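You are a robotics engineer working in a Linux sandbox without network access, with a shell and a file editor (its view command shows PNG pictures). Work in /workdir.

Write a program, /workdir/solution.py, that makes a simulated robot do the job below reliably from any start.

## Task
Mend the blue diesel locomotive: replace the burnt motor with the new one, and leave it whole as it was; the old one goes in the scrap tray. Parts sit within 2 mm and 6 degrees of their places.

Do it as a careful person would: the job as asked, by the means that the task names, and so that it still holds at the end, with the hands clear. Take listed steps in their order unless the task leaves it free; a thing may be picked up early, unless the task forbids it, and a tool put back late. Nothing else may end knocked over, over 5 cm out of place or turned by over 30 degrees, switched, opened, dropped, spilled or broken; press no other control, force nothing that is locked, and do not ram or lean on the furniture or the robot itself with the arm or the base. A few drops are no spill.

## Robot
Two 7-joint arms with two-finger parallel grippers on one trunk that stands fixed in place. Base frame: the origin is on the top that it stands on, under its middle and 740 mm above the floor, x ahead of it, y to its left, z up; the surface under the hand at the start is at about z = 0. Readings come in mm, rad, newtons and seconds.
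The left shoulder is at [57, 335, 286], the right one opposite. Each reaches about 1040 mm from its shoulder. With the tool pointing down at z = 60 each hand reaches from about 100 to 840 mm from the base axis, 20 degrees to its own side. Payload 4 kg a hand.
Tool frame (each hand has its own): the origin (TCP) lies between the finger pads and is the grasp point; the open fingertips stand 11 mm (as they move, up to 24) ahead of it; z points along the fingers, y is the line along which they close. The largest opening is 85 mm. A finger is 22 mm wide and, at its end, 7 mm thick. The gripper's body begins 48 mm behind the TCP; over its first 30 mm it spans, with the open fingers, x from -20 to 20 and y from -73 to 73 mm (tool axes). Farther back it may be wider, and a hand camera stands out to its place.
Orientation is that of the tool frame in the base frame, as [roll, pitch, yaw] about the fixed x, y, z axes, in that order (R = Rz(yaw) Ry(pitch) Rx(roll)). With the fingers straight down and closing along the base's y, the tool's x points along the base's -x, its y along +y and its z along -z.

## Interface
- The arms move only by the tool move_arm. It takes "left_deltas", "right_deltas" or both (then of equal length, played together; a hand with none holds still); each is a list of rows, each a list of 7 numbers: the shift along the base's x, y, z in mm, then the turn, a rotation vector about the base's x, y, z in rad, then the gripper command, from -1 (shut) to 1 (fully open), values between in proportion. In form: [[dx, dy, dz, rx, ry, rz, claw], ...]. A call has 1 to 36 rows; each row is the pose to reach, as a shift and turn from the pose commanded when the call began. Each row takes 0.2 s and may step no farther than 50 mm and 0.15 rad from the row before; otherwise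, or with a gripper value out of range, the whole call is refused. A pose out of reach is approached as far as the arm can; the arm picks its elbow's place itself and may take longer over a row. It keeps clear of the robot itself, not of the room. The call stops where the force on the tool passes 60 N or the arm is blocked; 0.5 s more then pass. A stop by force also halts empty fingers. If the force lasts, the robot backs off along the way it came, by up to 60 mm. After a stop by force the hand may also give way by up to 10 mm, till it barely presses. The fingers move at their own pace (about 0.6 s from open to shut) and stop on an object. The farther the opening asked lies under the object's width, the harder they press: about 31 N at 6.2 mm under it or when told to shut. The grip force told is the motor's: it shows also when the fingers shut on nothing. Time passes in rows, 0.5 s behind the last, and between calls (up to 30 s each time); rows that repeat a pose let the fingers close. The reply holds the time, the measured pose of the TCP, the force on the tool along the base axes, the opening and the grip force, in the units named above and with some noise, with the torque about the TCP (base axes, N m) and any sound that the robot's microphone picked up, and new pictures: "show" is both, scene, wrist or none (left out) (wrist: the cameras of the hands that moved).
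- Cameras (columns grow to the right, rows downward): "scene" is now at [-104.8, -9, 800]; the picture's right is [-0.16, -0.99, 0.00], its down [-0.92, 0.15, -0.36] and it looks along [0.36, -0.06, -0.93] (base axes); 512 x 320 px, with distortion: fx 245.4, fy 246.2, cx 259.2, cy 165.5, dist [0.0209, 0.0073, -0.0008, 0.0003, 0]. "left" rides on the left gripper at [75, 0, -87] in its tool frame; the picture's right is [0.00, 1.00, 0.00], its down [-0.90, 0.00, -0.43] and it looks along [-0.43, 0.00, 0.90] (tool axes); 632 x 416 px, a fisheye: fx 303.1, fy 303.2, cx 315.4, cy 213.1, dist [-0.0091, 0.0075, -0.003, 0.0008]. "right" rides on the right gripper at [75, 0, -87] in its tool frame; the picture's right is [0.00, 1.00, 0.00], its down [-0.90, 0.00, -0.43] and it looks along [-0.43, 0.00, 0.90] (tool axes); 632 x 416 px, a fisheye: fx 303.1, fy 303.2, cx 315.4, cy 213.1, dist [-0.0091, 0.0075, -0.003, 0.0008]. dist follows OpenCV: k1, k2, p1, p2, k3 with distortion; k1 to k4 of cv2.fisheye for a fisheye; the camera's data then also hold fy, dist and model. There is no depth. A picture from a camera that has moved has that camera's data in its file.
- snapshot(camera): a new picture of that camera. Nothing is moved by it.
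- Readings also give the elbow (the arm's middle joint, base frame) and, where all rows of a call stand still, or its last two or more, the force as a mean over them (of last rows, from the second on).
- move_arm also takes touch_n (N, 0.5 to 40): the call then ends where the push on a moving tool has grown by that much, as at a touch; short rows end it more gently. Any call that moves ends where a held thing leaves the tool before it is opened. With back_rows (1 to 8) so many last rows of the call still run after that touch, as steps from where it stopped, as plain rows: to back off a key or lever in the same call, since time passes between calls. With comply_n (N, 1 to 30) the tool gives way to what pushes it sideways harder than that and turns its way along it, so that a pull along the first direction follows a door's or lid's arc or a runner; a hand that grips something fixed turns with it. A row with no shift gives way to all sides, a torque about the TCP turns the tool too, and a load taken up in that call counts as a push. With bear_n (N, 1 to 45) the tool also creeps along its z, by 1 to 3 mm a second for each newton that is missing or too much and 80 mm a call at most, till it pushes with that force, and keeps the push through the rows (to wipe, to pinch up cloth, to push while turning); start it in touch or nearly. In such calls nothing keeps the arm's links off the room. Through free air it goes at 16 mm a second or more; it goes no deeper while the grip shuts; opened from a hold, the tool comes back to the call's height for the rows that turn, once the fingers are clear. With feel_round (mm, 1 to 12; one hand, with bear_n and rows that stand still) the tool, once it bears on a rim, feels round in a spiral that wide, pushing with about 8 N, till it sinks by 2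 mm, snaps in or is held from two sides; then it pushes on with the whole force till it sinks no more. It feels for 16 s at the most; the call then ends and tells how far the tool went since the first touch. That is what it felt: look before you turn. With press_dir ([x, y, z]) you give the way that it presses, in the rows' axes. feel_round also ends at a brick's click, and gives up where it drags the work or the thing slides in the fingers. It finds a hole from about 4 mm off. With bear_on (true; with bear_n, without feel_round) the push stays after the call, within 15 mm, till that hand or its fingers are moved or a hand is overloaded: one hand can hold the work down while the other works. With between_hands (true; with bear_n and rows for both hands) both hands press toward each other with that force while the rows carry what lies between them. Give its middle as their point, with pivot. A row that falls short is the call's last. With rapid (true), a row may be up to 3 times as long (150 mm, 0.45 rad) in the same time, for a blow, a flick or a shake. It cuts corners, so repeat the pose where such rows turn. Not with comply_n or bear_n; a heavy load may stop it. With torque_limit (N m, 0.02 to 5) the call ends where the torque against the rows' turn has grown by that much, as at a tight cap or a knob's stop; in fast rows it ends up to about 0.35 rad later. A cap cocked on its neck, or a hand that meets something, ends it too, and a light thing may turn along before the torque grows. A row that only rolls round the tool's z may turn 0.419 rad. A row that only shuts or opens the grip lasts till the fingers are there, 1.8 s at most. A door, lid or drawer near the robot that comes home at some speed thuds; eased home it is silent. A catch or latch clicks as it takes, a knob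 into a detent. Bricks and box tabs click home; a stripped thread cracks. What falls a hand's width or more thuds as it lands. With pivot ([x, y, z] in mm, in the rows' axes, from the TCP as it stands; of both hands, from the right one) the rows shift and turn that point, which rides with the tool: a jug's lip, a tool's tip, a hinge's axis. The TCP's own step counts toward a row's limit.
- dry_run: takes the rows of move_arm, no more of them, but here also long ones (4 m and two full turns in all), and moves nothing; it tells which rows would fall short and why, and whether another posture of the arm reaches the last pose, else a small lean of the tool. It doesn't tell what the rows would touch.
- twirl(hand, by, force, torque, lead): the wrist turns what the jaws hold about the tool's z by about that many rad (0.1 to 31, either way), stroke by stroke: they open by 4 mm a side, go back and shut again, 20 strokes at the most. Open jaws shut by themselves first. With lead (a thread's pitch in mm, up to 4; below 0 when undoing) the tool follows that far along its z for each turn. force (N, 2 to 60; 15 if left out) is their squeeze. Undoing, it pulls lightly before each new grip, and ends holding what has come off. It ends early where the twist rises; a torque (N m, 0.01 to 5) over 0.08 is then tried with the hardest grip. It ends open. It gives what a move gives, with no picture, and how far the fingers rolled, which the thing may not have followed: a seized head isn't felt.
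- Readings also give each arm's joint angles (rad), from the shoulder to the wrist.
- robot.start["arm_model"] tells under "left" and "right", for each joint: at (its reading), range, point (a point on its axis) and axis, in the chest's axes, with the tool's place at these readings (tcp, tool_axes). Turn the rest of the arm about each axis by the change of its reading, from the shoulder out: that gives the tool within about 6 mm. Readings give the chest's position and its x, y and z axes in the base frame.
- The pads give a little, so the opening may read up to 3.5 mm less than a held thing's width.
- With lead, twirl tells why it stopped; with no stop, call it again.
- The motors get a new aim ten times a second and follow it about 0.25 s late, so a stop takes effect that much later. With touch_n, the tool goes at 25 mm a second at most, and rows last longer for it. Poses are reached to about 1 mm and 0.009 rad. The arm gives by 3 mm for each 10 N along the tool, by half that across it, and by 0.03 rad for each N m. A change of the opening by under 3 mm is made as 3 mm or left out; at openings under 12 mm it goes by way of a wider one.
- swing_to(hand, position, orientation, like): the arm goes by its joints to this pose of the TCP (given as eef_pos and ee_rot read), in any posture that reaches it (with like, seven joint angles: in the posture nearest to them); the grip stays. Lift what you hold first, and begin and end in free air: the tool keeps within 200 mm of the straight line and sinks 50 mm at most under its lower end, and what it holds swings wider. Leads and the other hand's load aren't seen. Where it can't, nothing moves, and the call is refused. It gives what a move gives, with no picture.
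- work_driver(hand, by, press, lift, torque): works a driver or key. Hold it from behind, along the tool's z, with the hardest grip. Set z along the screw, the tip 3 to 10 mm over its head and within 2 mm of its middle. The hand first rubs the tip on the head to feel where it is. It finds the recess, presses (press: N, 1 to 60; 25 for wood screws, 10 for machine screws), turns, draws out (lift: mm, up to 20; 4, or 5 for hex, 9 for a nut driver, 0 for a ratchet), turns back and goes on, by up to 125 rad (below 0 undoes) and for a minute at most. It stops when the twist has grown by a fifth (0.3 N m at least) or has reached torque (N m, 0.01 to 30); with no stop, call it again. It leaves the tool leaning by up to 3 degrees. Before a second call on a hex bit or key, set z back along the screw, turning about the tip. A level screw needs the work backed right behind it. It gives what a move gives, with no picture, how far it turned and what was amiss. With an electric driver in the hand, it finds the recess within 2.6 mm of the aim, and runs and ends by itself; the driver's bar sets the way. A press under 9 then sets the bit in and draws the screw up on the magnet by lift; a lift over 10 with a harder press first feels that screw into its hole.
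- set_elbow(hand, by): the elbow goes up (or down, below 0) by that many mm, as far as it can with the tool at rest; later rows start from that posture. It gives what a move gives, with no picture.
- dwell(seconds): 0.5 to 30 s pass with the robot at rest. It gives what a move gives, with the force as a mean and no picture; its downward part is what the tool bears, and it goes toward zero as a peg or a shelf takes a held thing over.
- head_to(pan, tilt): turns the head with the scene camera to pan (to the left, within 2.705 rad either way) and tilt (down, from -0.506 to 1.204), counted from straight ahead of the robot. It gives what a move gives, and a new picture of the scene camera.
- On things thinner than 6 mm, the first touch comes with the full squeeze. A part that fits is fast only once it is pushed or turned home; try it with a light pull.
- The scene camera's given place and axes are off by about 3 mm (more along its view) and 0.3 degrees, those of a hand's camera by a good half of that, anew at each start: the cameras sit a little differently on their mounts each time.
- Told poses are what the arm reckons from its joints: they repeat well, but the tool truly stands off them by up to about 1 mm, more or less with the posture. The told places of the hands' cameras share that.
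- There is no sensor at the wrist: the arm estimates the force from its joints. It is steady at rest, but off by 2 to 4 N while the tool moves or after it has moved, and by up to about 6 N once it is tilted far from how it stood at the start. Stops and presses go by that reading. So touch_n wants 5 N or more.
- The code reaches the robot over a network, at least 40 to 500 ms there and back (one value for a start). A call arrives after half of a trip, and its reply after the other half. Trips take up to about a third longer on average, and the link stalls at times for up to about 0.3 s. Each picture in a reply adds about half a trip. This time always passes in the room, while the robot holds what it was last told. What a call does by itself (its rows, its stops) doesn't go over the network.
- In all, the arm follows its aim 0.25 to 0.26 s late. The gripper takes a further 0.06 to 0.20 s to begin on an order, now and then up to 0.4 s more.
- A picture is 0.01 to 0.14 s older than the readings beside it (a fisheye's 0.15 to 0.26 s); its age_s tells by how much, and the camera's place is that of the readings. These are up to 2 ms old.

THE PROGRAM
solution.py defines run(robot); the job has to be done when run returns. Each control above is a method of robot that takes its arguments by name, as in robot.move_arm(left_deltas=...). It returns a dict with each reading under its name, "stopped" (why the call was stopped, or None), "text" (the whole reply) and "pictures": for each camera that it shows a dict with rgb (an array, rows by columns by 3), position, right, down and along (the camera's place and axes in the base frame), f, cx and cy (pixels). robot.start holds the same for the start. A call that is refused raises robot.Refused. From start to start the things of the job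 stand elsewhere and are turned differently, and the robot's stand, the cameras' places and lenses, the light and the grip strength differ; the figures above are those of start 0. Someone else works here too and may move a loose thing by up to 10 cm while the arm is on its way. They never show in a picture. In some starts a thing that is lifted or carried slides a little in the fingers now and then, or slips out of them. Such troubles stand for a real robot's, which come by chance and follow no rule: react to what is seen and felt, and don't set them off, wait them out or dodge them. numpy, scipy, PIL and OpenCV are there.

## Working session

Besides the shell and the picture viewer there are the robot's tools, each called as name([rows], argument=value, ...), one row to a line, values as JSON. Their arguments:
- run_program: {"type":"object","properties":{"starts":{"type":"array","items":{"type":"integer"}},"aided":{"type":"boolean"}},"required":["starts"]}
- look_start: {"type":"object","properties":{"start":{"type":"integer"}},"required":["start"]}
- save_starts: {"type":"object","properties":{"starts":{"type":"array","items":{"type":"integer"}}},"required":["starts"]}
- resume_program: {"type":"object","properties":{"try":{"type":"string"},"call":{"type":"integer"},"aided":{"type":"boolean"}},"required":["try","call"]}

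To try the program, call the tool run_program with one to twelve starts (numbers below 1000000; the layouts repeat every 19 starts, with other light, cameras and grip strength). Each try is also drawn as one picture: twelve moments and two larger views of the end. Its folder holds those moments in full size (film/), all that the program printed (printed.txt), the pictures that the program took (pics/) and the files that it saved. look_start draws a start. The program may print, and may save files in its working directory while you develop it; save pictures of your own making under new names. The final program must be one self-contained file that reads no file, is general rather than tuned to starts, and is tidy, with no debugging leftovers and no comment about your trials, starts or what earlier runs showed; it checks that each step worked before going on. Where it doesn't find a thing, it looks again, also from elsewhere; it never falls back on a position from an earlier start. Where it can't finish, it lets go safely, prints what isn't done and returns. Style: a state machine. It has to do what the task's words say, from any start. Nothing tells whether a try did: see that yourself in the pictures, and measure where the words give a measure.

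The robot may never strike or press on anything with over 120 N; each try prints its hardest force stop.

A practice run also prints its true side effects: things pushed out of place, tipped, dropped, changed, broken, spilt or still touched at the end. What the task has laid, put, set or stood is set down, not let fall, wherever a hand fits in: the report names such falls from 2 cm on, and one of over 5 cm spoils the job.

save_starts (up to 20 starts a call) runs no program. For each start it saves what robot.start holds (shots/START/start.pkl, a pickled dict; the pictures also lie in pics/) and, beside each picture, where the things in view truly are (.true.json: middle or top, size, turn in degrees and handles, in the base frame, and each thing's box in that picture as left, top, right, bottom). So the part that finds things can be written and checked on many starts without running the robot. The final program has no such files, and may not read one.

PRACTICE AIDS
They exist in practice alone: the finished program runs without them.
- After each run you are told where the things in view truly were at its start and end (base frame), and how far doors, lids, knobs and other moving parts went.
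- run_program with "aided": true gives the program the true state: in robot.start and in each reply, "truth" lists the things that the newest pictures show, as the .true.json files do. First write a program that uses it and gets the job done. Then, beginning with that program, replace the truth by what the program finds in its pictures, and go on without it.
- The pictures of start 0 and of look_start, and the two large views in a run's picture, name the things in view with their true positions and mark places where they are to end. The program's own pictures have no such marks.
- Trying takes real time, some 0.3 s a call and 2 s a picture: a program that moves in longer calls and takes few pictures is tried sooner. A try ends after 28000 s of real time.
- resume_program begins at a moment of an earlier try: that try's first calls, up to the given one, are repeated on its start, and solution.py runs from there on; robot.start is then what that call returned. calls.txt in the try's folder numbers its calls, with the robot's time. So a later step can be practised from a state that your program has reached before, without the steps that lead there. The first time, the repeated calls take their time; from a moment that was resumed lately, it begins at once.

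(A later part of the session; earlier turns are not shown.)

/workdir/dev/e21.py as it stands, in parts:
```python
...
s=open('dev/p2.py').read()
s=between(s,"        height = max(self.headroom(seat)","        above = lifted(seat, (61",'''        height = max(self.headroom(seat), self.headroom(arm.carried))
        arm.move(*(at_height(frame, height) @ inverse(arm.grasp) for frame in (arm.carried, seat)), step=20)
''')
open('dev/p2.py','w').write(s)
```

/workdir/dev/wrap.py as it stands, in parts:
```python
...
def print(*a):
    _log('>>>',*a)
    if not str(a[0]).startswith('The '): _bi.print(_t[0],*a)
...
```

run_program(starts=[62,63,64,65,66,67,68,69,70,71,72,73], aided=true)

```text
start 62: the program ran to its end; ended at 221 s after 102 calls; force stops 0; side effects: none; picture: runs/022_start62/film.png
truly, at the start (base frame, mm): service stand middle [273.0, 7.0, 12.0], turned -85.0 degrees; new motor middle [221.0, -264.0, 12.0], turned -108.0 degrees; diesel chassis middle [273.0, 7.0, 33.0], turned -85.0 degrees; locomotive body middle [273.0, 7.0, 47.0], turned -85.0 degrees; diesel scrap top [207.0, 238.0, 4.0], turned -77.0 degrees; locomotive leaflet middle [452.0, 14.0, 133.0], turned -96.0 degrees; scrap tray middle [207.0, 238.0, 8.0], turned -77.0 degrees; spares tray middle [221.0, -264.0, 8.0], turned -108.0 degrees
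truly, at the end (base frame, mm): service stand middle [273.0, 7.0, 12.0], turned -85.0 degrees; diesel chassis middle [273.0, 7.0, 33.0], turned -85.0 degrees; locomotive body middle [273.0, 7.0, 47.0], turned -85.0 degrees; burnt motor middle [212.0, 243.0, 12.0], turned -78.0 degrees; diesel scrap top [207.0, 238.0, 4.0], turned -77.0 degrees; green t-shirt middle [215.0, 644.0, 34.0], its own corners (two of the hem, then the upper outer ends) [[193.0, 614.0, 1.0], [203.0, 672.0, 1.0], [183.0, 739.0, 1.0], [259.0, 594.0, 1.0]], the middle of its top edge [220.0, 679.0, 60.0], 18% lying open; red t-shirt middle [-26.0, 666.0, 34.0], its own corners (two of the hem, then the upper outer ends) [[-4.0, 696.0, 1.0], [-13.0, 638.0, 1.0], [6.0, 571.0, 1.0], [-69.0, 716.0, 1.0]], the middle of its top edge [-30.0, 631.0, 60.0], 17% lying open; spares tray middle [221.0, -264.0, 8.0], turned -108.0 degrees
left: 0 t 220.4

start 63: the program ran to its end; ended at 176 s after 100 calls; force stops 0; side effects: none; picture: runs/022_start63/film.png
truly, at the start (base frame, mm): service stand middle [248.0, 20.0, 12.0], turned -128.0 degrees; new motor middle [318.0, -287.0, 12.0], turned -76.0 degrees; diesel chassis middle [248.0, 20.0, 33.0], turned -128.0 degrees; locomotive body middle [248.0, 20.0, 47.0], turned -128.0 degrees; diesel scrap top [313.0, 261.0, 4.0], turned -94.0 degrees; locomotive leaflet middle [567.0, 46.0, 133.0], turned -76.0 degrees; spares tray middle [318.0, -287.0, 8.0], turned -76.0 degrees; scrap tray middle [313.0, 261.0, 8.0], turned -94.0 degrees
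truly, at the end (base frame, mm): service stand middle [248.0, 21.0, 12.0], turned -128.0 degrees; new motor middle [249.0, 21.0, 37.0], turned -129.0 degrees; diesel chassis middle [248.0, 21.0, 33.0], turned -128.0 degrees; locomotive body middle [248.0, 21.0, 47.0], turned -128.0 degrees; burnt motor middle [312.0, 267.0, 12.0], turned -96.0 degrees; diesel scrap top [313.0, 261.0, 4.0], turned -94.0 degrees; green t-shirt middle [315.0, 644.0, 34.0], its own corners (two of the hem, then the upper outer ends) [[293.0, 614.0, 1.0], [303.0, 672.0, 1.0], [283.0, 739.0, 1.0], [359.0, 594.0, 1.0]], the middle of its top edge [320.0, 679.0, 60.0], 18% lying open; red t-shirt middle [75.0, 666.0, 34.0], its own corners (two of the hem, then the upper outer ends) [[97.0, 696.0, 1.0], [87.0, 638.0, 1.0], [107.0, 571.0, 1.0], [31.0, 716.0, 1.0]], the middle of its top edge [70.0, 631.0, 60.0], 17% lying open; spares tray middle [318.0, -287.0, 8.0], turned -76.0 degrees; scrap tray middle [313.0, 261.0, 8.0], turned -94.0 degrees
left: 0 t 176.1

start 64: the program ran to its end; ended at 334 s after 145 calls; force stops 0; side effects: none; picture: runs/022_start64/film.png
truly, at the start (base frame, mm): service stand middle [321.0, -9.0, 12.0], turned -94.0 degrees; new motor middle [270.0, -250.0, 12.0], turned -90.0 degrees; diesel chassis middle [321.0, -9.0, 33.0], turned -94.0 degrees; locomotive body middle [321.0, -9.0, 47.0], turned -94.0 degrees; diesel scrap top [310.0, 233.0, 4.0], turned -94.0 degrees; locomotive leaflet middle [520.0, 14.0, 133.0], turned -100.0 degrees; scrap tray middle [310.0, 233.0, 8.0], turned -94.0 degrees; spares tray middle [270.0, -250.0, 8.0], turned -90.0 degrees
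truly, at the end (base frame, mm): service stand middle [321.0, -9.0, 12.0], turned -94.0 degrees; new motor middle [321.0, -9.0, 37.0], turned -93.0 degrees; diesel chassis middle [321.0, -9.0, 33.0], turned -94.0 degrees; circuit board middle [321.0, -9.0, 52.0], turned -94.0 degrees; locomotive body middle [321.0, -9.0, 47.0], turned -94.0 degrees; burnt motor middle [309.0, 236.0, 12.0], turned -96.0 degrees; diesel scrap top [310.0, 234.0, 4.0], turned -94.0 degrees; green t-shirt middle [265.0, 644.0, 34.0], its own corners (two of the hem, then the upper outer ends) [[243.0, 614.0, 1.0], [253.0, 672.0, 1.0], [233.0, 739.0, 1.0], [309.0, 594.0, 1.0]], the middle of its top edge [270.0, 679.0, 60.0], 18% lying open; red t-shirt middle [24.0, 666.0, 34.0], its own corners (two of the hem, then the upper outer ends) [[46.0, 696.0, 1.0], [37.0, 638.0, 1.0], [56.0, 571.0, 1.0], [-19.0, 716.0, 1.0]], the middle of its top edge [20.0, 631.0, 60.0], 17% lying open; spares tray middle [270.0, -250.0, 8.0], turned -90.0 degrees
133.1 Setback: the new motor slipped out of the fingers.
147.9 Setback: the new motor is not where it was a moment ago.
166.5 Setback: the new motor is not where it was a moment ago.
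left: 0 t 334.1

start 65: the program ran to its end; ended at 228 s after 106 calls; force stops 0; side effects: none; picture: runs/022_start65/film.png
truly, at the start (base frame, mm): service stand middle [239.0, -62.0, 12.0], turned -80.0 degrees; new motor middle [219.0, -317.0, 12.0], turned -84.0 degrees; diesel chassis middle [239.0, -62.0, 33.0], turned -80.0 degrees; locomotive body middle [239.0, -62.0, 47.0], turned -80.0 degrees; diesel scrap top [230.0, 202.0, 4.0], turned -110.0 degrees; locomotive leaflet middle [465.0, -39.0, 133.0], turned -102.0 degrees; scrap tray middle [230.0, 202.0, 8.0], turned -110.0 degrees; spares tray middle [219.0, -317.0, 8.0], turned -84.0 degrees
truly, at the end (base frame, mm): service stand middle [239.0, -62.0, 12.0], turned -80.0 degrees; diesel chassis middle [239.0, -62.0, 33.0], turned -80.0 degrees; locomotive body middle [239.0, -62.0, 47.0], turned -80.0 degrees; burnt motor middle [236.0, 206.0, 12.0], turned -111.0 degrees; diesel scrap top [230.0, 203.0, 4.0], turned -110.0 degrees; green t-shirt middle [215.0, 594.0, 34.0], its own corners (two of the hem, then the upper outer ends) [[193.0, 564.0, 1.0], [203.0, 622.0, 1.0], [183.0, 689.0, 1.0], [259.0, 544.0, 1.0]], the middle of its top edge [220.0, 629.0, 60.0], 18% lying open; red t-shirt middle [-26.0, 616.0, 34.0], its own corners (two of the hem, then the upper outer ends) [[-4.0, 646.0, 1.0], [-13.0, 588.0, 1.0], [6.0, 521.0, 1.0], [-69.0, 666.0, 1.0]], the middle of its top edge [-30.0, 581.0, 60.0], 17% lying open; spares tray middle [219.0, -317.0, 8.0], turned -84.0 degrees
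left: 0 t 227.5

start 66: the program ran to its end; ended at 183 s after 98 calls; force stops 0; side effects: none; picture: runs/022_start66/film.png
truly, at the start (base frame, mm): service stand middle [289.0, 19.0, 12.0], turned -142.0 degrees; new motor middle [317.0, -255.0, 12.0], turned -91.0 degrees; diesel chassis middle [289.0, 19.0, 33.0], turned -142.0 degrees; locomotive body middle [289.0, 19.0, 47.0], turned -142.0 degrees; diesel scrap top [317.0, 278.0, 4.0], turned -80.0 degrees; locomotive leaflet middle [569.0, 14.0, 133.0], turned -93.0 degrees; scrap tray middle [317.0, 278.0, 8.0], turned -80.0 degrees; spares tray middle [317.0, -255.0, 8.0], turned -91.0 degrees
truly, at the end (base frame, mm): service stand middle [289.0, 19.0, 12.0], turned -142.0 degrees; new motor middle [289.0, 19.0, 37.0], turned -142.0 degrees; diesel chassis middle [289.0, 19.0, 33.0], turned -142.0 degrees; locomotive body middle [289.0, 19.0, 47.0], turned -142.0 degrees; burnt motor middle [315.0, 283.0, 12.0], turned -78.0 degrees; diesel scrap top [317.0, 278.0, 4.0], turned -80.0 degrees; green t-shirt middle [315.0, 644.0, 34.0], its own corners (two of the hem, then the upper outer ends) [[293.0, 614.0, 1.0], [303.0, 672.0, 1.0], [283.0, 739.0, 1.0], [359.0, 594.0, 1.0]], the middle of its top edge [320.0, 679.0, 60.0], 18% lying open; red t-shirt middle [75.0, 666.0, 34.0], its own corners (two of the hem, then the upper outer ends) [[97.0, 696.0, 1.0], [87.0, 638.0, 1.0], [107.0, 571.0, 1.0], [31.0, 716.0, 1.0]], the middle of its top edge [70.0, 631.0, 60.0], 17% lying open; scrap tray middle [317.0, 278.0, 8.0], turned -80.0 degrees; spares tray middle [317.0, -255.0, 8.0], turned -91.0 degrees
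left: 0 t 182.7

start 67: the program ran to its end; ended at 252 s after 106 calls; force stops 0; side effects: none; picture: runs/022_start67/film.png
truly, at the start (base frame, mm): service stand middle [216.0, 54.0, 12.0], turned -109.0 degrees; new motor middle [220.0, -200.0, 12.0], turned -90.0 degrees; diesel chassis middle [216.0, 54.0, 33.0], turned -109.0 degrees; locomotive body middle [216.0, 54.0, 47.0], turned -109.0 degrees; diesel scrap top [270.0, 299.0, 4.0], turned -95.0 degrees; locomotive leaflet middle [456.0, 23.0, 133.0], turned -92.0 degrees; scrap tray middle [270.0, 299.0, 8.0], turned -95.0 degrees; spares tray middle [220.0, -200.0, 8.0], turned -90.0 degrees
truly, at the end (base frame, mm): service stand middle [216.0, 54.0, 12.0], turned -109.0 degrees; diesel chassis middle [216.0, 54.0, 33.0], turned -109.0 degrees; circuit board middle [216.0, 54.0, 52.0], turned -108.0 degrees; locomotive body middle [216.0, 54.0, 47.0], turned -109.0 degrees; burnt motor middle [278.0, 302.0, 12.0], turned -96.0 degrees; diesel scrap top [270.0, 299.0, 4.0], turned -95.0 degrees; green t-shirt middle [215.0, 694.0, 34.0], its own corners (two of the hem, then the upper outer ends) [[193.0, 664.0, 1.0], [203.0, 722.0, 1.0], [183.0, 789.0, 1.0], [258.0, 644.0, 1.0]], the middle of its top edge [219.0, 729.0, 60.0], 18% lying open; red t-shirt middle [-26.0, 716.0, 34.0], its own corners (two of the hem, then the upper outer ends) [[-4.0, 746.0, 1.0], [-13.0, 688.0, 1.0], [6.0, 621.0, 1.0], [-69.0, 766.0, 1.0]], the middle of its top edge [-30.0, 681.0, 60.0], 17% lying open; scrap tray middle [270.0, 299.0, 8.0], turned -95.0 degrees
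left: 0 t 251.9

start 68: the program ran to its end; ended at 220 s after 103 calls; force stops 0; side effects: none; picture: runs/022_start68/film.png
truly, at the start (base frame, mm): service stand middle [290.0, 0.0, 12.0], turned -72.0 degrees; new motor middle [266.0, -246.0, 12.0], turned -97.0 degrees; diesel chassis middle [290.0, 0.0, 33.0], turned -72.0 degrees; locomotive body middle [290.0, 0.0, 47.0], turned -72.0 degrees; diesel scrap top [215.0, 241.0, 4.0], turned -97.0 degrees; locomotive leaflet middle [509.0, 8.0, 133.0], turned -81.0 degrees; spares tray middle [266.0, -246.0, 8.0], turned -97.0 degrees; scrap tray middle [215.0, 241.0, 8.0], turned -97.0 degrees
truly, at the end (base frame, mm): service stand middle [290.0, 0.0, 12.0], turned -72.0 degrees; diesel chassis middle [290.0, 0.0, 33.0], turned -72.0 degrees; locomotive body middle [290.0, 0.0, 47.0], turned -72.0 degrees; burnt motor middle [222.0, 245.0, 12.0], turned -96.0 degrees; diesel scrap top [215.0, 241.0, 4.0], turned -97.0 degrees; green t-shirt middle [265.0, 644.0, 34.0], its own corners (two of the hem, then the upper outer ends) [[243.0, 614.0, 1.0], [253.0, 672.0, 1.0], [233.0, 739.0, 1.0], [309.0, 594.0, 1.0]], the middle of its top edge [270.0, 679.0, 60.0], 18% lying open; red t-shirt middle [24.0, 666.0, 34.0], its own corners (two of the hem, then the upper outer ends) [[46.0, 696.0, 1.0], [37.0, 638.0, 1.0], [56.0, 571.0, 1.0], [-19.0, 716.0, 1.0]], the middle of its top edge [20.0, 631.0, 60.0], 17% lying open; spares tray middle [266.0, -246.0, 8.0], turned -97.0 degrees
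179.9 Setback: the body doesn't show clearly from close by.
left: 0 t 219.9

start 69: the program ran to its end; ended at 219 s after 105 calls; force stops 0; side effects: none; picture: runs/022_start69/film.png
truly, at the start (base frame, mm): service stand middle [143.0, 64.0, 12.0], turned -109.0 degrees; new motor middle [211.0, -198.0, 12.0], turned -91.0 degrees; diesel chassis middle [143.0, 64.0, 33.0], turned -109.0 degrees; locomotive body middle [143.0, 64.0, 47.0], turned -109.0 degrees; diesel scrap top [212.0, 317.0, 4.0], turned -93.0 degrees; locomotive leaflet middle [411.0, 83.0, 133.0], turned -86.0 degrees; scrap tray middle [212.0, 317.0, 8.0], turned -93.0 degrees; spares tray middle [211.0, -198.0, 8.0], turned -91.0 degrees
truly, at the end (base frame, mm): service stand middle [143.0, 64.0, 12.0], turned -109.0 degrees; diesel chassis middle [143.0, 64.0, 33.0], turned -109.0 degrees; locomotive body middle [143.0, 64.0, 47.0], turned -109.0 degrees; burnt motor middle [220.0, 315.0, 12.0], turned -96.0 degrees; diesel scrap top [213.0, 318.0, 4.0], turned -93.0 degrees; green t-shirt middle [215.0, 694.0, 34.0], its own corners (two of the hem, then the upper outer ends) [[193.0, 664.0, 1.0], [203.0, 722.0, 1.0], [183.0, 789.0, 1.0], [258.0, 644.0, 1.0]], the middle of its top edge [219.0, 729.0, 60.0], 18% lying open; red t-shirt middle [-26.0, 716.0, 34.0], its own corners (two of the hem, then the upper outer ends) [[-4.0, 746.0, 1.0], [-13.0, 688.0, 1.0], [6.0, 621.0, 1.0], [-69.0, 766.0, 1.0]], the middle of its top edge [-30.0, 681.0, 60.0], 17% lying open; scrap tray middle [213.0, 318.0, 8.0], turned -93.0 degrees
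left: 0 t 219.2

start 70: the program ran to its end; ended at 147 s after 104 calls; force stops 0; side effects: diesel scrap was pushed out of place; picture: runs/022_start70/film.png
truly, at the start (base frame, mm): service stand middle [186.0, 31.0, 12.0], turned -48.0 degrees; new motor middle [215.0, -253.0, 12.0], turned -67.0 degrees; diesel chassis middle [186.0, 31.0, 33.0], turned -48.0 degrees; locomotive body middle [186.0, 31.0, 47.0], turned -48.0 degrees; diesel scrap top [237.0, 280.0, 4.0], turned -100.0 degrees; locomotive leaflet middle [420.0, 60.0, 133.0], turned -91.0 degrees; scrap tray middle [237.0, 280.0, 8.0], turned -100.0 degrees; spares tray middle [215.0, -253.0, 8.0], turned -67.0 degrees
truly, at the end (base frame, mm): service stand middle [186.0, 31.0, 12.0], turned -48.0 degrees; new motor middle [215.0, -253.0, 12.0], turned -67.0 degrees; diesel chassis middle [186.0, 31.0, 33.0], turned -48.0 degrees; circuit board middle [157.0, -89.0, 5.0], turned -68.0 degrees; locomotive body middle [342.0, -248.0, 18.0], turned -68.0 degrees; burnt motor middle [130.0, 219.0, 16.0], turned -95.0 degrees; diesel scrap top [167.0, 298.0, 4.0], turned -130.0 degrees; scrap tray middle [167.0, 298.0, 8.0], turned -130.0 degrees; green t-shirt middle [215.0, 644.0, 34.0], its own corners (two of the hem, then the upper outer ends) [[193.0, 614.0, 1.0], [203.0, 672.0, 1.0], [183.0, 739.0, 1.0], [259.0, 594.0, 1.0]], the middle of its top edge [220.0, 679.0, 60.0], 18% lying open; locomotive leaflet middle [356.0, 75.0, 133.0], turned -58.0 degrees; red t-shirt middle [-26.0, 666.0, 34.0], its own corners (two of the hem, then the upper outer ends) [[-4.0, 696.0, 1.0], [-13.0, 638.0, 1.0], [6.0, 571.0, 1.0], [-69.0, 716.0, 1.0]], the middle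 of its top edge [-30.0, 631.0, 60.0], 17% lying open
87.4 Setback: the right hand fell short of its aim.
89.9 Setback: row 1 steps farther than a row can; nothing moved.
92.5 Setback: row 1 steps farther than a row can; nothing moved.
95.1 Setback: row 1 steps farther than a row can; nothing moved.
97.7 Setback: row 1 steps farther than a row can; nothing moved.
100.4 Setback: row 1 steps farther than a row can; nothing moved.
103.0 Setback: row 1 steps farther than a row can; nothing moved.
105.6 Setback: row 1 steps farther than a row can; nothing moved.
108.2 Setback: row 1 steps farther than a row can; nothing moved.
110.8 Setback: row 1 steps farther than a row can; nothing moved.
113.4 Setback: row 1 steps farther than a row can; nothing moved.
116.1 Setback: row 1 steps farther than a row can; nothing moved.
118.7 Setback: row 1 steps farther than a row can; nothing moved.
121.3 Setback: row 1 steps farther than a row can; nothing moved.
123.9 Setback: row 1 steps farther than a row can; nothing moved.
126.5 Setback: row 1 steps farther than a row can; nothing moved.
129.1 Setback: row 1 steps farther than a row can; nothing moved.
131.8 Setback: row 1 steps farther than a row can; nothing moved.
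134.6 Setback: row 1 steps farther than a row can; nothing moved.
137.2 Setback: row 1 steps farther than a row can; nothing moved.
139.9 Setback: row 1 steps farther than a row can; nothing moved.
141.2 While letting go: row 1 steps farther than a row can; nothing moved.
147.4 While withdrawing: the right hand fell short of its aim.
147.4 Not done: burnt motor in the scrap tray; new motor in its place; circuit board in its place; body in its place.
left: 4 t 147.4

start 71: the program ran to its end; ended at 184 s after 97 calls; force stops 0; side effects: none; picture: runs/022_start71/film.png
truly, at the start (base frame, mm): service stand middle [320.0, 12.0, 12.0], turned -81.0 degrees; new motor middle [322.0, -257.0, 12.0], turned -87.0 degrees; diesel chassis middle [320.0, 12.0, 33.0], turned -81.0 degrees; locomotive body middle [320.0, 12.0, 47.0], turned -81.0 degrees; diesel scrap top [308.0, 237.0, 4.0], turned -98.0 degrees; locomotive leaflet middle [552.0, 117.0, 133.0], turned -108.0 degrees; spares tray middle [322.0, -257.0, 8.0], turned -87.0 degrees; scrap tray middle [308.0, 237.0, 8.0], turned -98.0 degrees
truly, at the end (base frame, mm): service stand middle [320.0, 12.0, 12.0], turned -81.0 degrees; new motor middle [320.0, 11.0, 37.0], turned -81.0 degrees; diesel chassis middle [320.0, 12.0, 33.0], turned -81.0 degrees; locomotive body middle [320.0, 12.0, 47.0], turned -81.0 degrees; burnt motor middle [313.0, 241.0, 12.0], turned -96.0 degrees; diesel scrap top [308.0, 237.0, 4.0], turned -98.0 degrees; green t-shirt middle [315.0, 644.0, 34.0], its own corners (two of the hem, then the upper outer ends) [[293.0, 614.0, 1.0], [303.0, 672.0, 1.0], [283.0, 739.0, 1.0], [359.0, 594.0, 1.0]], the middle of its top edge [320.0, 679.0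, 60.0], 18% lying open; red t-shirt middle [74.0, 666.0, 34.0], its own corners (two of the hem, then the upper outer ends) [[96.0, 696.0, 1.0], [87.0, 638.0, 1.0], [106.0, 571.0, 1.0], [31.0, 716.0, 1.0]], the middle of its top edge [70.0, 631.0, 60.0], 17% lying open; spares tray middle [322.0, -257.0, 8.0], turned -87.0 degrees
left: 0 t 184.2

start 72: the program ran to its end; ended at 177 s after 95 calls; force stops 0; side effects: none; picture: runs/022_start72/film.png
truly, at the start (base frame, mm): service stand middle [262.0, 25.0, 12.0], turned -114.0 degrees; new motor middle [314.0, -290.0, 12.0], turned -84.0 degrees; diesel chassis middle [262.0, 25.0, 33.0], turned -114.0 degrees; locomotive body middle [262.0, 25.0, 47.0], turned -114.0 degrees; diesel scrap top [338.0, 271.0, 4.0], turned -93.0 degrees; locomotive leaflet middle [532.0, 130.0, 133.0], turned -86.0 degrees; scrap tray middle [338.0, 271.0, 8.0], turned -93.0 degrees; spares tray middle [314.0, -290.0, 8.0], turned -84.0 degrees
truly, at the end (base frame, mm): service stand middle [262.0, 25.0, 12.0], turned -114.0 degrees; new motor middle [262.0, 25.0, 37.0], turned -114.0 degrees; diesel chassis middle [262.0, 25.0, 33.0], turned -114.0 degrees; locomotive body middle [262.0, 25.0, 47.0], turned -114.0 degrees; burnt motor middle [336.0, 275.0, 12.0], turned -92.0 degrees; diesel scrap top [339.0, 271.0, 4.0], turned -93.0 degrees; green t-shirt middle [315.0, 644.0, 34.0], its own corners (two of the hem, then the upper outer ends) [[293.0, 614.0, 1.0], [303.0, 672.0, 1.0], [283.0, 739.0, 1.0], [359.0, 594.0, 1.0]], the middle of its top edge [320.0, 679.0, 60.0], 18% lying open; red t-shirt middle [75.0, 666.0, 34.0], its own corners (two of the hem, then the upper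 outer ends) [[97.0, 696.0, 1.0], [87.0, 638.0, 1.0], [107.0, 571.0, 1.0], [31.0, 716.0, 1.0]], the middle of its top edge [70.0, 631.0, 60.0], 17% lying open; spares tray middle [314.0, -290.0, 8.0], turned -84.0 degrees; scrap tray middle [339.0, 271.0, 8.0], turned -93.0 degrees
left: 0 t 176.7

start 73: the program ran to its end; ended at 205 s after 104 calls; force stops 0; side effects: none; picture: runs/022_start73/film.png
truly, at the start (base frame, mm): service stand middle [302.0, 118.0, 12.0], turned -76.0 degrees; new motor middle [319.0, -148.0, 12.0], turned -87.0 degrees; diesel chassis middle [302.0, 118.0, 33.0], turned -76.0 degrees; locomotive body middle [302.0, 118.0, 47.0], turned -76.0 degrees; diesel scrap top [327.0, 347.0, 4.0], turned -97.0 degrees; locomotive leaflet middle [523.0, 109.0, 133.0], turned -89.0 degrees; spares tray middle [319.0, -148.0, 8.0], turned -87.0 degrees; scrap tray middle [327.0, 347.0, 8.0], turned -97.0 degrees; green t-shirt middle [315.0, 744.0, 34.0], its own corners (two of the hem, then the upper outer ends) [[293.0, 714.0, 1.0], [303.0, 772.0, 1.0], [283.0, 839.0, 1.0], [359.0, 694.0, 1.0]], the middle of its top edge [320.0, 779.0, 60.0], 18% lying open
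truly, at the end (base frame, mm): service stand middle [302.0, 118.0, 12.0], turned -76.0 degrees; diesel chassis middle [302.0, 118.0, 33.0], turned -76.0 degrees; locomotive body middle [302.0, 118.0, 47.0], turned -76.0 degrees; burnt motor middle [330.0, 349.0, 12.0], turned -96.0 degrees; diesel scrap top [327.0, 347.0, 4.0], turned -97.0 degrees; green t-shirt middle [315.0, 744.0, 34.0], its own corners (two of the hem, then the upper outer ends) [[293.0, 714.0, 1.0], [303.0, 772.0, 1.0], [283.0, 839.0, 1.0], [359.0, 694.0, 1.0]], the middle of its top edge [320.0, 779.0, 60.0], 18% lying open; red t-shirt middle [75.0, 766.0, 34.0], its own corners (two of the hem, then the upper outer ends) [[97.0, 796.0, 1.0], [87.0, 738.0, 1.0], [107.0, 671.0, 1.0], [31.0, 816.0, 1.0]], the middle of its top edge [70.0, 731.0, 60.0], 17% lying open; scrap tray middle [327.0, 347.0, 8.0], turned -97.0 degrees
left: 0 t 204.8
```

```bash
cd /workdir; cut -c1-260 runs/022_start70/log.txt | head -70; sed -n 30,60p runs/022_start70/calls.txt | cut -c1-200; ls runs/022_start70 runs/022_start70/film
```

```text
   MOVED 11.7 [237. 280.   4.] -100.0 -> diesel scrap [167. 297.   4.] -130.0 None
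   MOVED 11.7 [237. 280.   8.] -100.0 -> scrap tray [167. 297.   8.] -130.0 0
   MOVED 11.7 [420.  60. 133.] -91.0 -> locomotive leaflet [330.  78. 133.] -54.0 0
17.8 survey pic1 body:err[-0.7  0.7  0.  -0. ]new motor:err[0.4 0.9 0.  4. ] 
   camera right [0.  1.7 3. ]
26.0 find pic3 r tcp[185.3  31.5 129.7] body:err[-0.3 -0.4 -0.4  0.1] 
31.2 grip pic4 r tcp[185.8  30.6  60.3] grasp[ 0.1  0.  31.3] pitch0.1 w34.8 g36.9 body:err[-0.  -0.5  0.   0.1] 
    32.6 move_arm ['heard: pop']
34.4 lift pic5 r tcp[186.2  31.2 108.9] grasp[ 0.2  0.  31.3] pitch0.1 w34.8 g36.5 body:err[-0.2  0.3 -0.4  0. ] 
39.0 carry_aside pic6 r tcp[ 340.9 -248.7   78. ] grasp[ 0.2  0.  31.3] pitch0.1 w34.8 g36.0 body:err[-0.5  0.1  1.7  0.1] 
       43.1 off [-0.1  1.   1.8  0. ] F [-1.5, 1.1, 1.9] touch
45.6 set_down pic6 r tcp[ 341.3 -248.1   77.4]  
>>> The body is aside.
47.8 check pic7 r tcp[ 341.7 -247.9  104.5] {'name': 'locomotive body', 'centre': [342.0, -248.0, 18.0], 'size': [214.0, 35.0, 36.0], 'yaw': -68.0, 'tilt': 0, 'foot_top_z': [0.0, 36.0]} 
51.2 find pic8 r tcp[185.5  30.8 129.7] circuit board:err[-0.1 -0.4 -1.2  0.1] 
56.6 grip pic9 r tcp[185.8  30.7  73.2] grasp[ 0.3  0.  26.2] pitch-0.4 w16.0 g36.6 circuit board:err[-0.  -0.4  0.   0.1] 
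    58.7 move_arm ['heard: pop']
59.9 lift pic10 r tcp[185.6  30.5  89.7] grasp[ 0.7  0.3 26.2] pitch-0.6 w16.0 g37.2 circuit board:err[-0.4 -0.4 -0.5 -0.1] 
62.8 carry_aside pic11 r tcp[157.  -89.   69.5] grasp[ 0.7  0.3 26.2] pitch-0.6 w16.0 g37.2 circuit board:err[-0.5  0.3  0.3 -0. ] 
       66.7 off [ 0.1 -0.  -0.2  0.3] F [-1.7, 1.6, 0.7] touch
69.3 set_down pic11 r tcp[157.6 -87.9  44.1]  
>>> The circuit board is aside.
72.0 check pic12 r tcp[157.  -87.6 104.6] {'name': 'circuit board', 'centre': [157.0, -89.0, 5.0], 'size': [102.0, 24.0, 10.0], 'yaw': -68.0, 'tilt': 0, 'foot_top_z': [0.0, 10.0]} 
74.5 find pic13 r tcp[185.8  30.4 130.1] burnt motor:err[ 0.4 -0.8 -1.4  0.4] 
80.1 grip pic14 r tcp[186.4  30.4  57.4] grasp[ 0.2  0.  28.4] pitch-0.1 w19.9 g17.8 burnt motor:err[ 0.5 -0.1 -0.   0.3] 
82.9 lift pic15 r tcp[186.9  30.3  74.7] grasp[ 0.6  0.1 28.4] pitch-0.1 w19.9 g17.6 burnt motor:err[0.6 0.3 0.3 0.3] 
   MOVED 87.4 [330.  78. 133.] -54.0 -> locomotive leaflet [356.  75. 133.] -58.0 0
    87.4 move_arm ['right hand out of reach, approached as far as the arm can: row 19 (row 19: the arm would meet the other arm; short by 16.0 mm and 0.017 rad)']
87.4 carry_to_scrap pic16 r tcp[134.1 223.7  74.1] grasp[ 0.6  0.1 28.4] pitch-0.1 w19.9 g17.6 burnt motor:err[-0.3  0.3 -0.3 -0.3] 
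>>> Setback: the right hand fell short of its aim.
88.6 recover pic17 r tcp[134.  223.7  74.4] grasp[ 0.4 -0.1 28.4] pitch-0.1 w19.9 g17.8 burnt motor:err[-0.  -0.1 -0.  -0.6] 
    89.9 move_arm ['right hand out of reach, approached as far as the arm can: row 2 (row 2: the arm would meet the other arm; short by 13.0 mm and 0.0 rad)']
89.9 carry_aside pic18 r tcp[132.6 223.2  72.1] grasp[ 0.4 -0.1 28.4] pitch-0.1 w19.9 g17.6 burnt motor:err[ 0.3  0.7 -0.3 -0.6] 
>>> Setback: row 1 steps farther than a row can; nothing moved.
91.2 recover pic19 r tcp[132.6 223.2  72.2] grasp[ 0.8 -0.4 28.4] pitch-0.2 w19.9 g17.7 burnt motor:err[-0.2  0.4 -0.2 -0.7] 
    92.5 move_arm ['right hand out of reach, approached as far as the arm can: row 2 (row 2: the arm would meet the other arm; short by 12.0 mm and 0.0 rad)']
92.5 carry_aside pic20 r tcp[131.3 222.4  71.9] grasp[ 0.8 -0.4 28.4] pitch-0.2 w19.9 g17.1 burnt motor:err[-0.3  0.  -0.5 -0.7] 
>>> Setback: row 1 steps farther than a row can; nothing moved.
93.8 recover pic21 r tcp[131.4 222.4  71.6] grasp[ 0.6 -0.  28.4] pitch-0.3 w19.9 g17.7 burnt motor:err[-0.1  0.5  0.2 -0.8] DETOUR
    95.1 move_arm ['right hand out of reach, approached as far as the arm can: row 2 (row 2: the arm would meet the other arm; short by 25.0 mm and 0.0 rad)']
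95.1 carry_aside pic22 r tcp[131.4 222.4  71.7] grasp[ 0.6 -0.  28.4] pitch-0.3 w19.9 g17.9 burnt motor:err[-0.1  0.5  0.3 -0.8] DETOUR
>>> Setback: row 1 steps farther than a row can; nothing moved.
96.4 recover pic23 r tcp[131.4 222.4  71.7] grasp[ 0.4 -0.  28.4] pitch-0.5 w19.9 g17.1 burnt motor:err[ 0.1  0.5  0.3 -0.7] DETOUR
    97.7 move_arm ['right hand out of reach, approached as far as the arm can: row 2 (row 2: the arm would meet the other arm; short by 25.0 mm and 0.0 rad)']
97.7 carry_aside pic24 r tcp[131.6 222.2  70.7] grasp[ 0.4 -0.  28.4] pitch-0.5 w19.9 g17.9 burnt motor:err[ 0.2  0.8  0.3 -0.7] DETOUR
>>> Setback: row 1 steps farther than a row can; nothing moved.
99.0 recover pic25 r tcp[131.6 222.3  70.9] grasp[ 0.8 -0.1 28.4] pitch-0.5 w19.9 g17.9 burnt motor:err[-0.3  0.6  0.5 -0.7] DETOUR
    100.4 move_arm ['right hand out of reach, approached as far as the arm can: row 2 (row 2: the arm would meet the other arm; short by 25.0 mm and 0.0 rad)']
100.4 carry_aside pic26 r tcp[131.6 222.2  71.7] grasp[ 0.8 -0.1 28.4] pitch-0.5 w19.9 g17.8 burnt motor:err[-0.2  0.6  0.3 -0.7] DETOUR
>>> Setback: row 1 steps farther than a row can; nothing moved.
101.7 recover pic27 r tcp[131.6 222.1  71.5] grasp[ 1.2 -0.2 28.4] pitch-0.7 w19.9 g17.8 burnt motor:err[-0.4  0.6  0.1 -0.7] DETOUR
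    103.0 move_arm ['right hand out of reach, approached as far as the arm can: row 2 (row 2: the arm would meet the other arm; short by 25.0 mm and 0.017 rad)']
103.0 carry_aside pic28 r tcp[131.6 222.1  71.5] grasp[ 1.2 -0.2 28.4] pitch-0.7 w19.9 g17.5 burnt motor:err[-0.4  0.6  0.1 -0.7] DETOUR
>>> Setback: row 1 steps farther than a row can; nothing moved.
104.3 recover pic29 r tcp[131.6 222.1  71.5] grasp[ 1.3 -0.3 28.4] pitch-0.9 w19.9 g17.5 burnt motor:err[-0.6  0.6  0.1 -0.8] DETOUR
    105.6 move_arm ['right hand out of reach, approached as far as the arm can: row 2 (row 2: the arm would meet the other arm; short by 25.0 mm and 0.017 rad)']
105.6 carry_aside pic30 r tcp[131.6 222.1  71.5] grasp[ 1.3 -0.3 28.4] pitch-0.9 w19.9 g17.6 burnt motor:err[-0.6  0.6  0.1 -0.8] DETOUR
>>> Setback: row 1 steps farther than a row can; nothing moved.
106.9 recover pic31 r tcp[131.6 222.1  71.5] grasp[ 1.5 -0.3 28.4] pitch-1.0 w19.9 g18.2 burnt motor:err[-0.8  0.6  0.1 -0.9] DETOUR
    108.2 move_arm ['right hand out of reach, approached as far as the arm can: row 2 (row 2: the arm would meet the other arm; short by 25.0 mm and 0.017 rad)']
108.2 carry_aside pic32 r tcp[131.6 222.1  71.5] grasp[ 1.5 -0.3 28.4] pitch-1.0 w19.9 g17.5 burnt motor:err[-0.8  0.6  0.1 -0.9] DETOUR
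>>> Setback: row 1 steps farther than a row can; nothing moved.
109.5 recover pic33 r tcp[131.6 222.1  71.5] grasp[ 1.5 -0.3 28.4] pitch-1.1 w19.9 g18.0 burnt motor:err[-0.7  0.6  0.1 -0.8] DETOUR
    110.8 move_arm ['right hand out of reach, approached as far as the arm can: row 2 (row 2: the arm would meet the other arm; short by 25.0 mm and 0.017 rad)']
110.8 carry_aside pic34 r tcp[131.6 222.1  71.5] grasp[ 1.5 -0.3 28.4] pitch-1.1 w19.9 g18.0 burnt motor:err[-0.7  0.6  0.1 -0.8] DETOUR
>>> Setback: row 1 steps farther than a row can; nothing moved.
112.1 recover pic35 r tcp[131.6 222.1  71.5] grasp[ 1.7 -0.2 28.4] pitch-1.2 w19.9 g17.7 burnt motor:err[-1.   0.6  0.1 -0.7] DETOUR
    113.4 move_arm ['right hand out of reach, approached as far as the arm can: row 2 (row 2: the arm would meet the other arm; short by 25.0 mm and 0.017 rad)']
113.4 carry_aside pic36 r tcp[131.6 222.1  71.5] grasp[ 1.7 -0.2 28.4] pitch-1.2 w19.9 g17.8 burnt motor:err[-1.   0.6  0.1 -0.7] DETOUR
>>> Setback: row 1 steps farther than a row can; nothing moved.
30 72.0 s move_arm
31 74.5 s move_arm
32 76.0 s move_arm
33 77.1 s move_arm
34 78.7 s move_arm
35 80.1 s move_arm
36 81.7 s move_arm
37 82.9 s move_arm
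38 87.4 s move_arm
39 88.6 s move_arm
40 89.9 s move_arm
41 91.2 s move_arm
42 92.5 s move_arm
43 93.8 s move_arm
44 95.1 s move_arm
45 96.4 s move_arm
46 97.7 s move_arm
47 99.0 s move_arm
48 100.4 s move_arm
49 101.7 s move_arm
50 103.0 s move_arm
51 104.3 s move_arm
52 105.6 s move_arm
53 106.9 s move_arm
54 108.2 s move_arm
55 109.5 s move_arm
56 110.8 s move_arm
57 112.1 s move_arm
58 113.4 s move_arm
59 114.7 s move_arm
60 116.1 s move_arm
runs/022_start70:
01_survey_body.pkl
02_find_body.pkl
03_find_body.pkl
04_grip_body.pkl
05_lift_body.pkl
06_carry_aside_body.pkl
07_check_body.pkl
08_find_circuit.pkl
09_grip_circuit.pkl
10_lift_circuit.pkl
11_carry_aside_circuit.pkl
12_check_circuit.pkl
13_find_burnt.pkl
14_grip_burnt.pkl
15_lift_burnt.pkl
16_carry_to_scrap_burnt.pkl
17_recover_burnt.pkl
18_carry_aside_burnt.pkl
19_recover_burnt.pkl
20_carry_aside_burnt.pkl
21_recover_burnt.pkl
22_carry_aside_burnt.pkl
23_recover_burnt.pkl
24_carry_aside_burnt.pkl
25_recover_burnt.pkl
26_carry_aside_burnt.pkl
27_recover_burnt.pkl
28_carry_aside_burnt.pkl
29_recover_burnt.pkl
30_carry_aside_burnt.pkl
31_recover_burnt.pkl
32_carry_aside_burnt.pkl
33_recover_burnt.pkl
34_carry_aside_burnt.pkl
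35_recover_burnt.pkl
36_carry_aside_burnt.pkl
37_recover_burnt.pkl
38_carry_aside_burnt.pkl
39_recover_burnt.pkl
40_carry_aside_burnt.pkl
41_recover_burnt.pkl
42_carry_aside_burnt.pkl
43_recover_burnt.pkl
44_carry_aside_burnt.pkl
45_recover_burnt.pkl
46_carry_aside_burnt.pkl
47_recover_burnt.pkl
48_carry_aside_burnt.pkl
49_recover_burnt.pkl
50_carry_aside_burnt.pkl
51_recover_burnt.pkl
52_carry_aside_burnt.pkl
53_recover_burnt.pkl
54_carry_aside_burnt.pkl
55_recover_burnt.pkl
56_carry_aside_burnt.pkl
57_carry_aside_burnt.pkl
calls.txt
film
film.png
log.txt
pics
printed.txt
solution.py

runs/022_start70/film:
00_0s.png
01_16s.png
02_26s.png
03_44s.png
04_57s.png
05_68s.png
06_80s.png
07_92s.png
08_103s.png
09_123s.png
10_137s.png
11_147s.png
```

View /workdir/runs/022_start70/film.png

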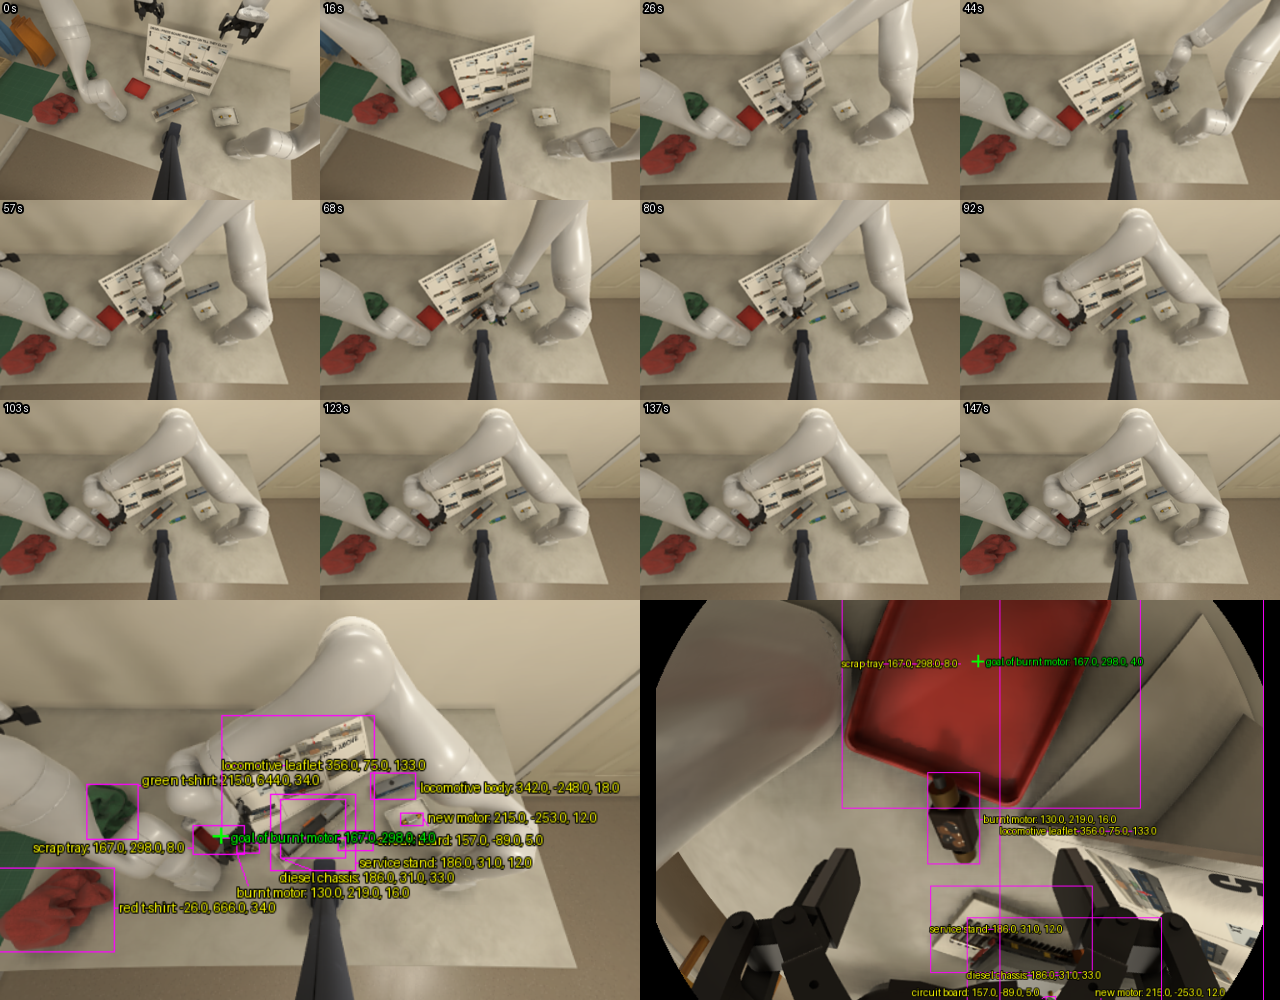

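```bash
cd /workdir; head -12 runs/022_start70/calls.txt; ls runs/022_start70/pics | head; ls shots | head -50; python3 - <<'EOF'
import pickle,glob,numpy as np
np.set_printoptions(precision=0,suppress=True,linewidth=200)
L=pickle.load(open('dev/layouts.pkl','rb'))
for d in sorted(glob.glob('shots/*/start.pkl'),key=lambda p:int(p.split('/')[1])):
    k=int(d.split('/')[1]); s=pickle.load(open(d,'rb'))
    print(k,k%19,np.array(s['left_eef_pos']),np.array(s['right_eef_pos']),np.array(s['left_ee_rot']).round(1),'leaflet',np.array(L[k%19][3]))
EOF
```

```text
1 2.9 s move_arm
2 7.7 s swing_to
3 11.7 s move_arm
4 16.5 s swing_to
5 17.8 s head_to
6 22.8 s move_arm
7 26.0 s move_arm
8 27.6 s move_arm
9 29.8 s move_arm
10 31.2 s move_arm
11 32.6 s move_arm
12 34.4 s move_arm
000_left.json
000_left.png
000_right.json
000_right.png
000_scene.json
000_scene.png
007_scene.json
007_scene.png
008_right.json
008_right.png
0
1
10
11
12
13
14
15
16
17
18
2
3
4
5
6
7
8
9
0 0 [479. 257. 270.] [ 495. -225.  243.] [ 3.  0. -3.] leaflet [572. -53. -82.]
1 1 [430. 164. 332.] [ 415. -197.  338.] [ 3.  0. -3.] leaflet [548.  27. -91.]
2 2 [444. 119. 313.] [ 446. -310.  252.] [-3.  0. -3.] leaflet [ 542. -120.  -86.]
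3 3 [450.  93. 292.] [ 489. -402.  341.] [ 3.  0. -3.] leaflet [ 519.  -33. -104.]
4 4 [436. 146. 252.] [ 433. -155.  271.] [-3.  0. -3.] leaflet [507.  14. -97.]
5 5 [432. 158. 258.] [ 436. -148.  268.] [ 3.  0. -3.] leaflet [452.  14. -96.]
6 6 [416. 194. 287.] [ 490. -234.  275.] [-3.  0. -3.] leaflet [567.  47. -76.]
7 7 [438. 141. 321.] [ 480. -255.  262.] [-3.  0. -3.] leaflet [ 520.   14. -100.]
8 8 [542.  31. 324.] [ 556. -363.  254.] [-3.  0.  3.] leaflet [ 465.  -39. -102.]
9 9 [471. 270. 276.] [ 498. -217.  272.] [ 3. -0.  3.] leaflet [569.  14. -93.]
10 10 [446. 310. 256.] [372. -59. 345.] [-3.  0.  3.] leaflet [456.  23. -92.]
11 11 [432. 158. 324.] [ 432. -159.  286.] [ 3.  0. -3.] leaflet [509.   8. -81.]
12 12 [434. 507. 252.] [376. -15. 336.] [-3.  0.  3.] leaflet [411.  83. -86.]
13 13 [393. 239. 333.] [ 444. -115.  335.] [ 3.  0. -3.] leaflet [420.  60. -91.]
14 14 [474. 266. 302.] [ 432. -158.  261.] [3. 0. 3.] leaflet [ 552.  117. -108.]
15 15 [538. 254. 242.] [ 428. -170.  284.] [-3.  0. -3.] leaflet [532. 130. -86.]
16 16 [466. 448. 333.] [376.   1. 313.] [-3.  0. -3.] leaflet [523. 109. -89.]
17 17 [436. 148. 271.] [ 425. -176.  322.] [-3.  0. -3.] leaflet [560.  74. -94.]
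18 18 [456. 435. 318.] [454. -72. 250.] [3. 0. 3.] leaflet [502.  28. -94.]
```

save_starts(starts=[70,51,32])

```text
shots/70: start.pkl, pics/000_scene.true.json, pics/000_right.true.json, pics/000_left.true.json
shots/51: start.pkl, pics/000_scene.true.json, pics/000_right.true.json, pics/000_left.true.json
shots/32: start.pkl, pics/000_scene.true.json, pics/000_right.true.json, pics/000_left.true.json
```

View /workdir/runs/022_start70/film/00_0s.png

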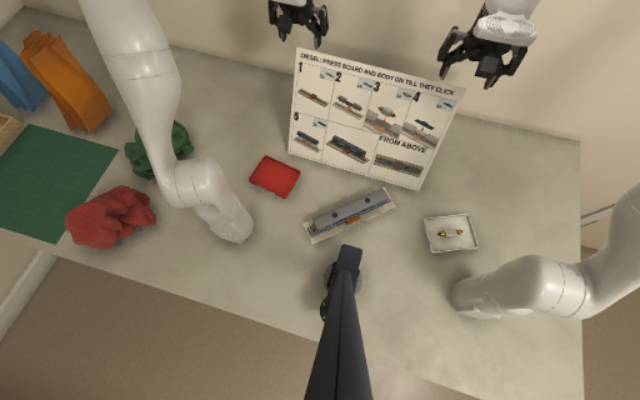

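save_starts(starts=[27,29,31,43,46,48,50,62,65,67,69,81,84,86,88,89,100,103,107,108])

```text
shots/27: start.pkl, pics/000_scene.true.json, pics/000_right.true.json, pics/000_left.true.json
shots/29: start.pkl, pics/000_scene.true.json, pics/000_right.true.json, pics/000_left.true.json
shots/31: start.pkl, pics/000_scene.true.json, pics/000_right.true.json, pics/000_left.true.json
shots/43: start.pkl, pics/000_scene.true.json, pics/000_right.true.json, pics/000_left.true.json
shots/46: start.pkl, pics/000_scene.true.json, pics/000_right.true.json, pics/000_left.true.json
shots/48: start.pkl, pics/000_scene.true.json, pics/000_right.true.json, pics/000_left.true.json
shots/50: start.pkl, pics/000_scene.true.json, pics/000_right.true.json, pics/000_left.true.json
shots/62: start.pkl, pics/000_scene.true.json, pics/000_right.true.json, pics/000_left.true.json
shots/65: start.pkl, pics/000_scene.true.json, pics/000_right.true.json, pics/000_left.true.json
shots/67: start.pkl, pics/000_scene.true.json, pics/000_right.true.json, pics/000_left.true.json
shots/69: start.pkl, pics/000_scene.true.json, pics/000_right.true.json, pics/000_left.true.json
shots/81: start.pkl, pics/000_scene.true.json, pics/000_right.true.json, pics/000_left.true.json
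shots/84: start.pkl, pics/000_scene.true.json, pics/000_right.true.json, pics/000_left.true.json
shots/86: start.pkl, pics/000_scene.true.json, pics/000_right.true.json, pics/000_left.true.json
shots/88: start.pkl, pics/000_scene.true.json, pics/000_right.true.json, pics/000_left.true.json
shots/89: start.pkl, pics/000_scene.true.json, pics/000_right.true.json, pics/000_left.true.json
shots/100: start.pkl, pics/000_scene.true.json, pics/000_right.true.json, pics/000_left.true.json
shots/103: start.pkl, pics/000_scene.true.json, pics/000_right.true.json, pics/000_left.true.json
shots/107: start.pkl, pics/000_scene.true.json, pics/000_right.true.json, pics/000_left.true.json
shots/108: start.pkl, pics/000_scene.true.json, pics/000_right.true.json, pics/000_left.true.json
```

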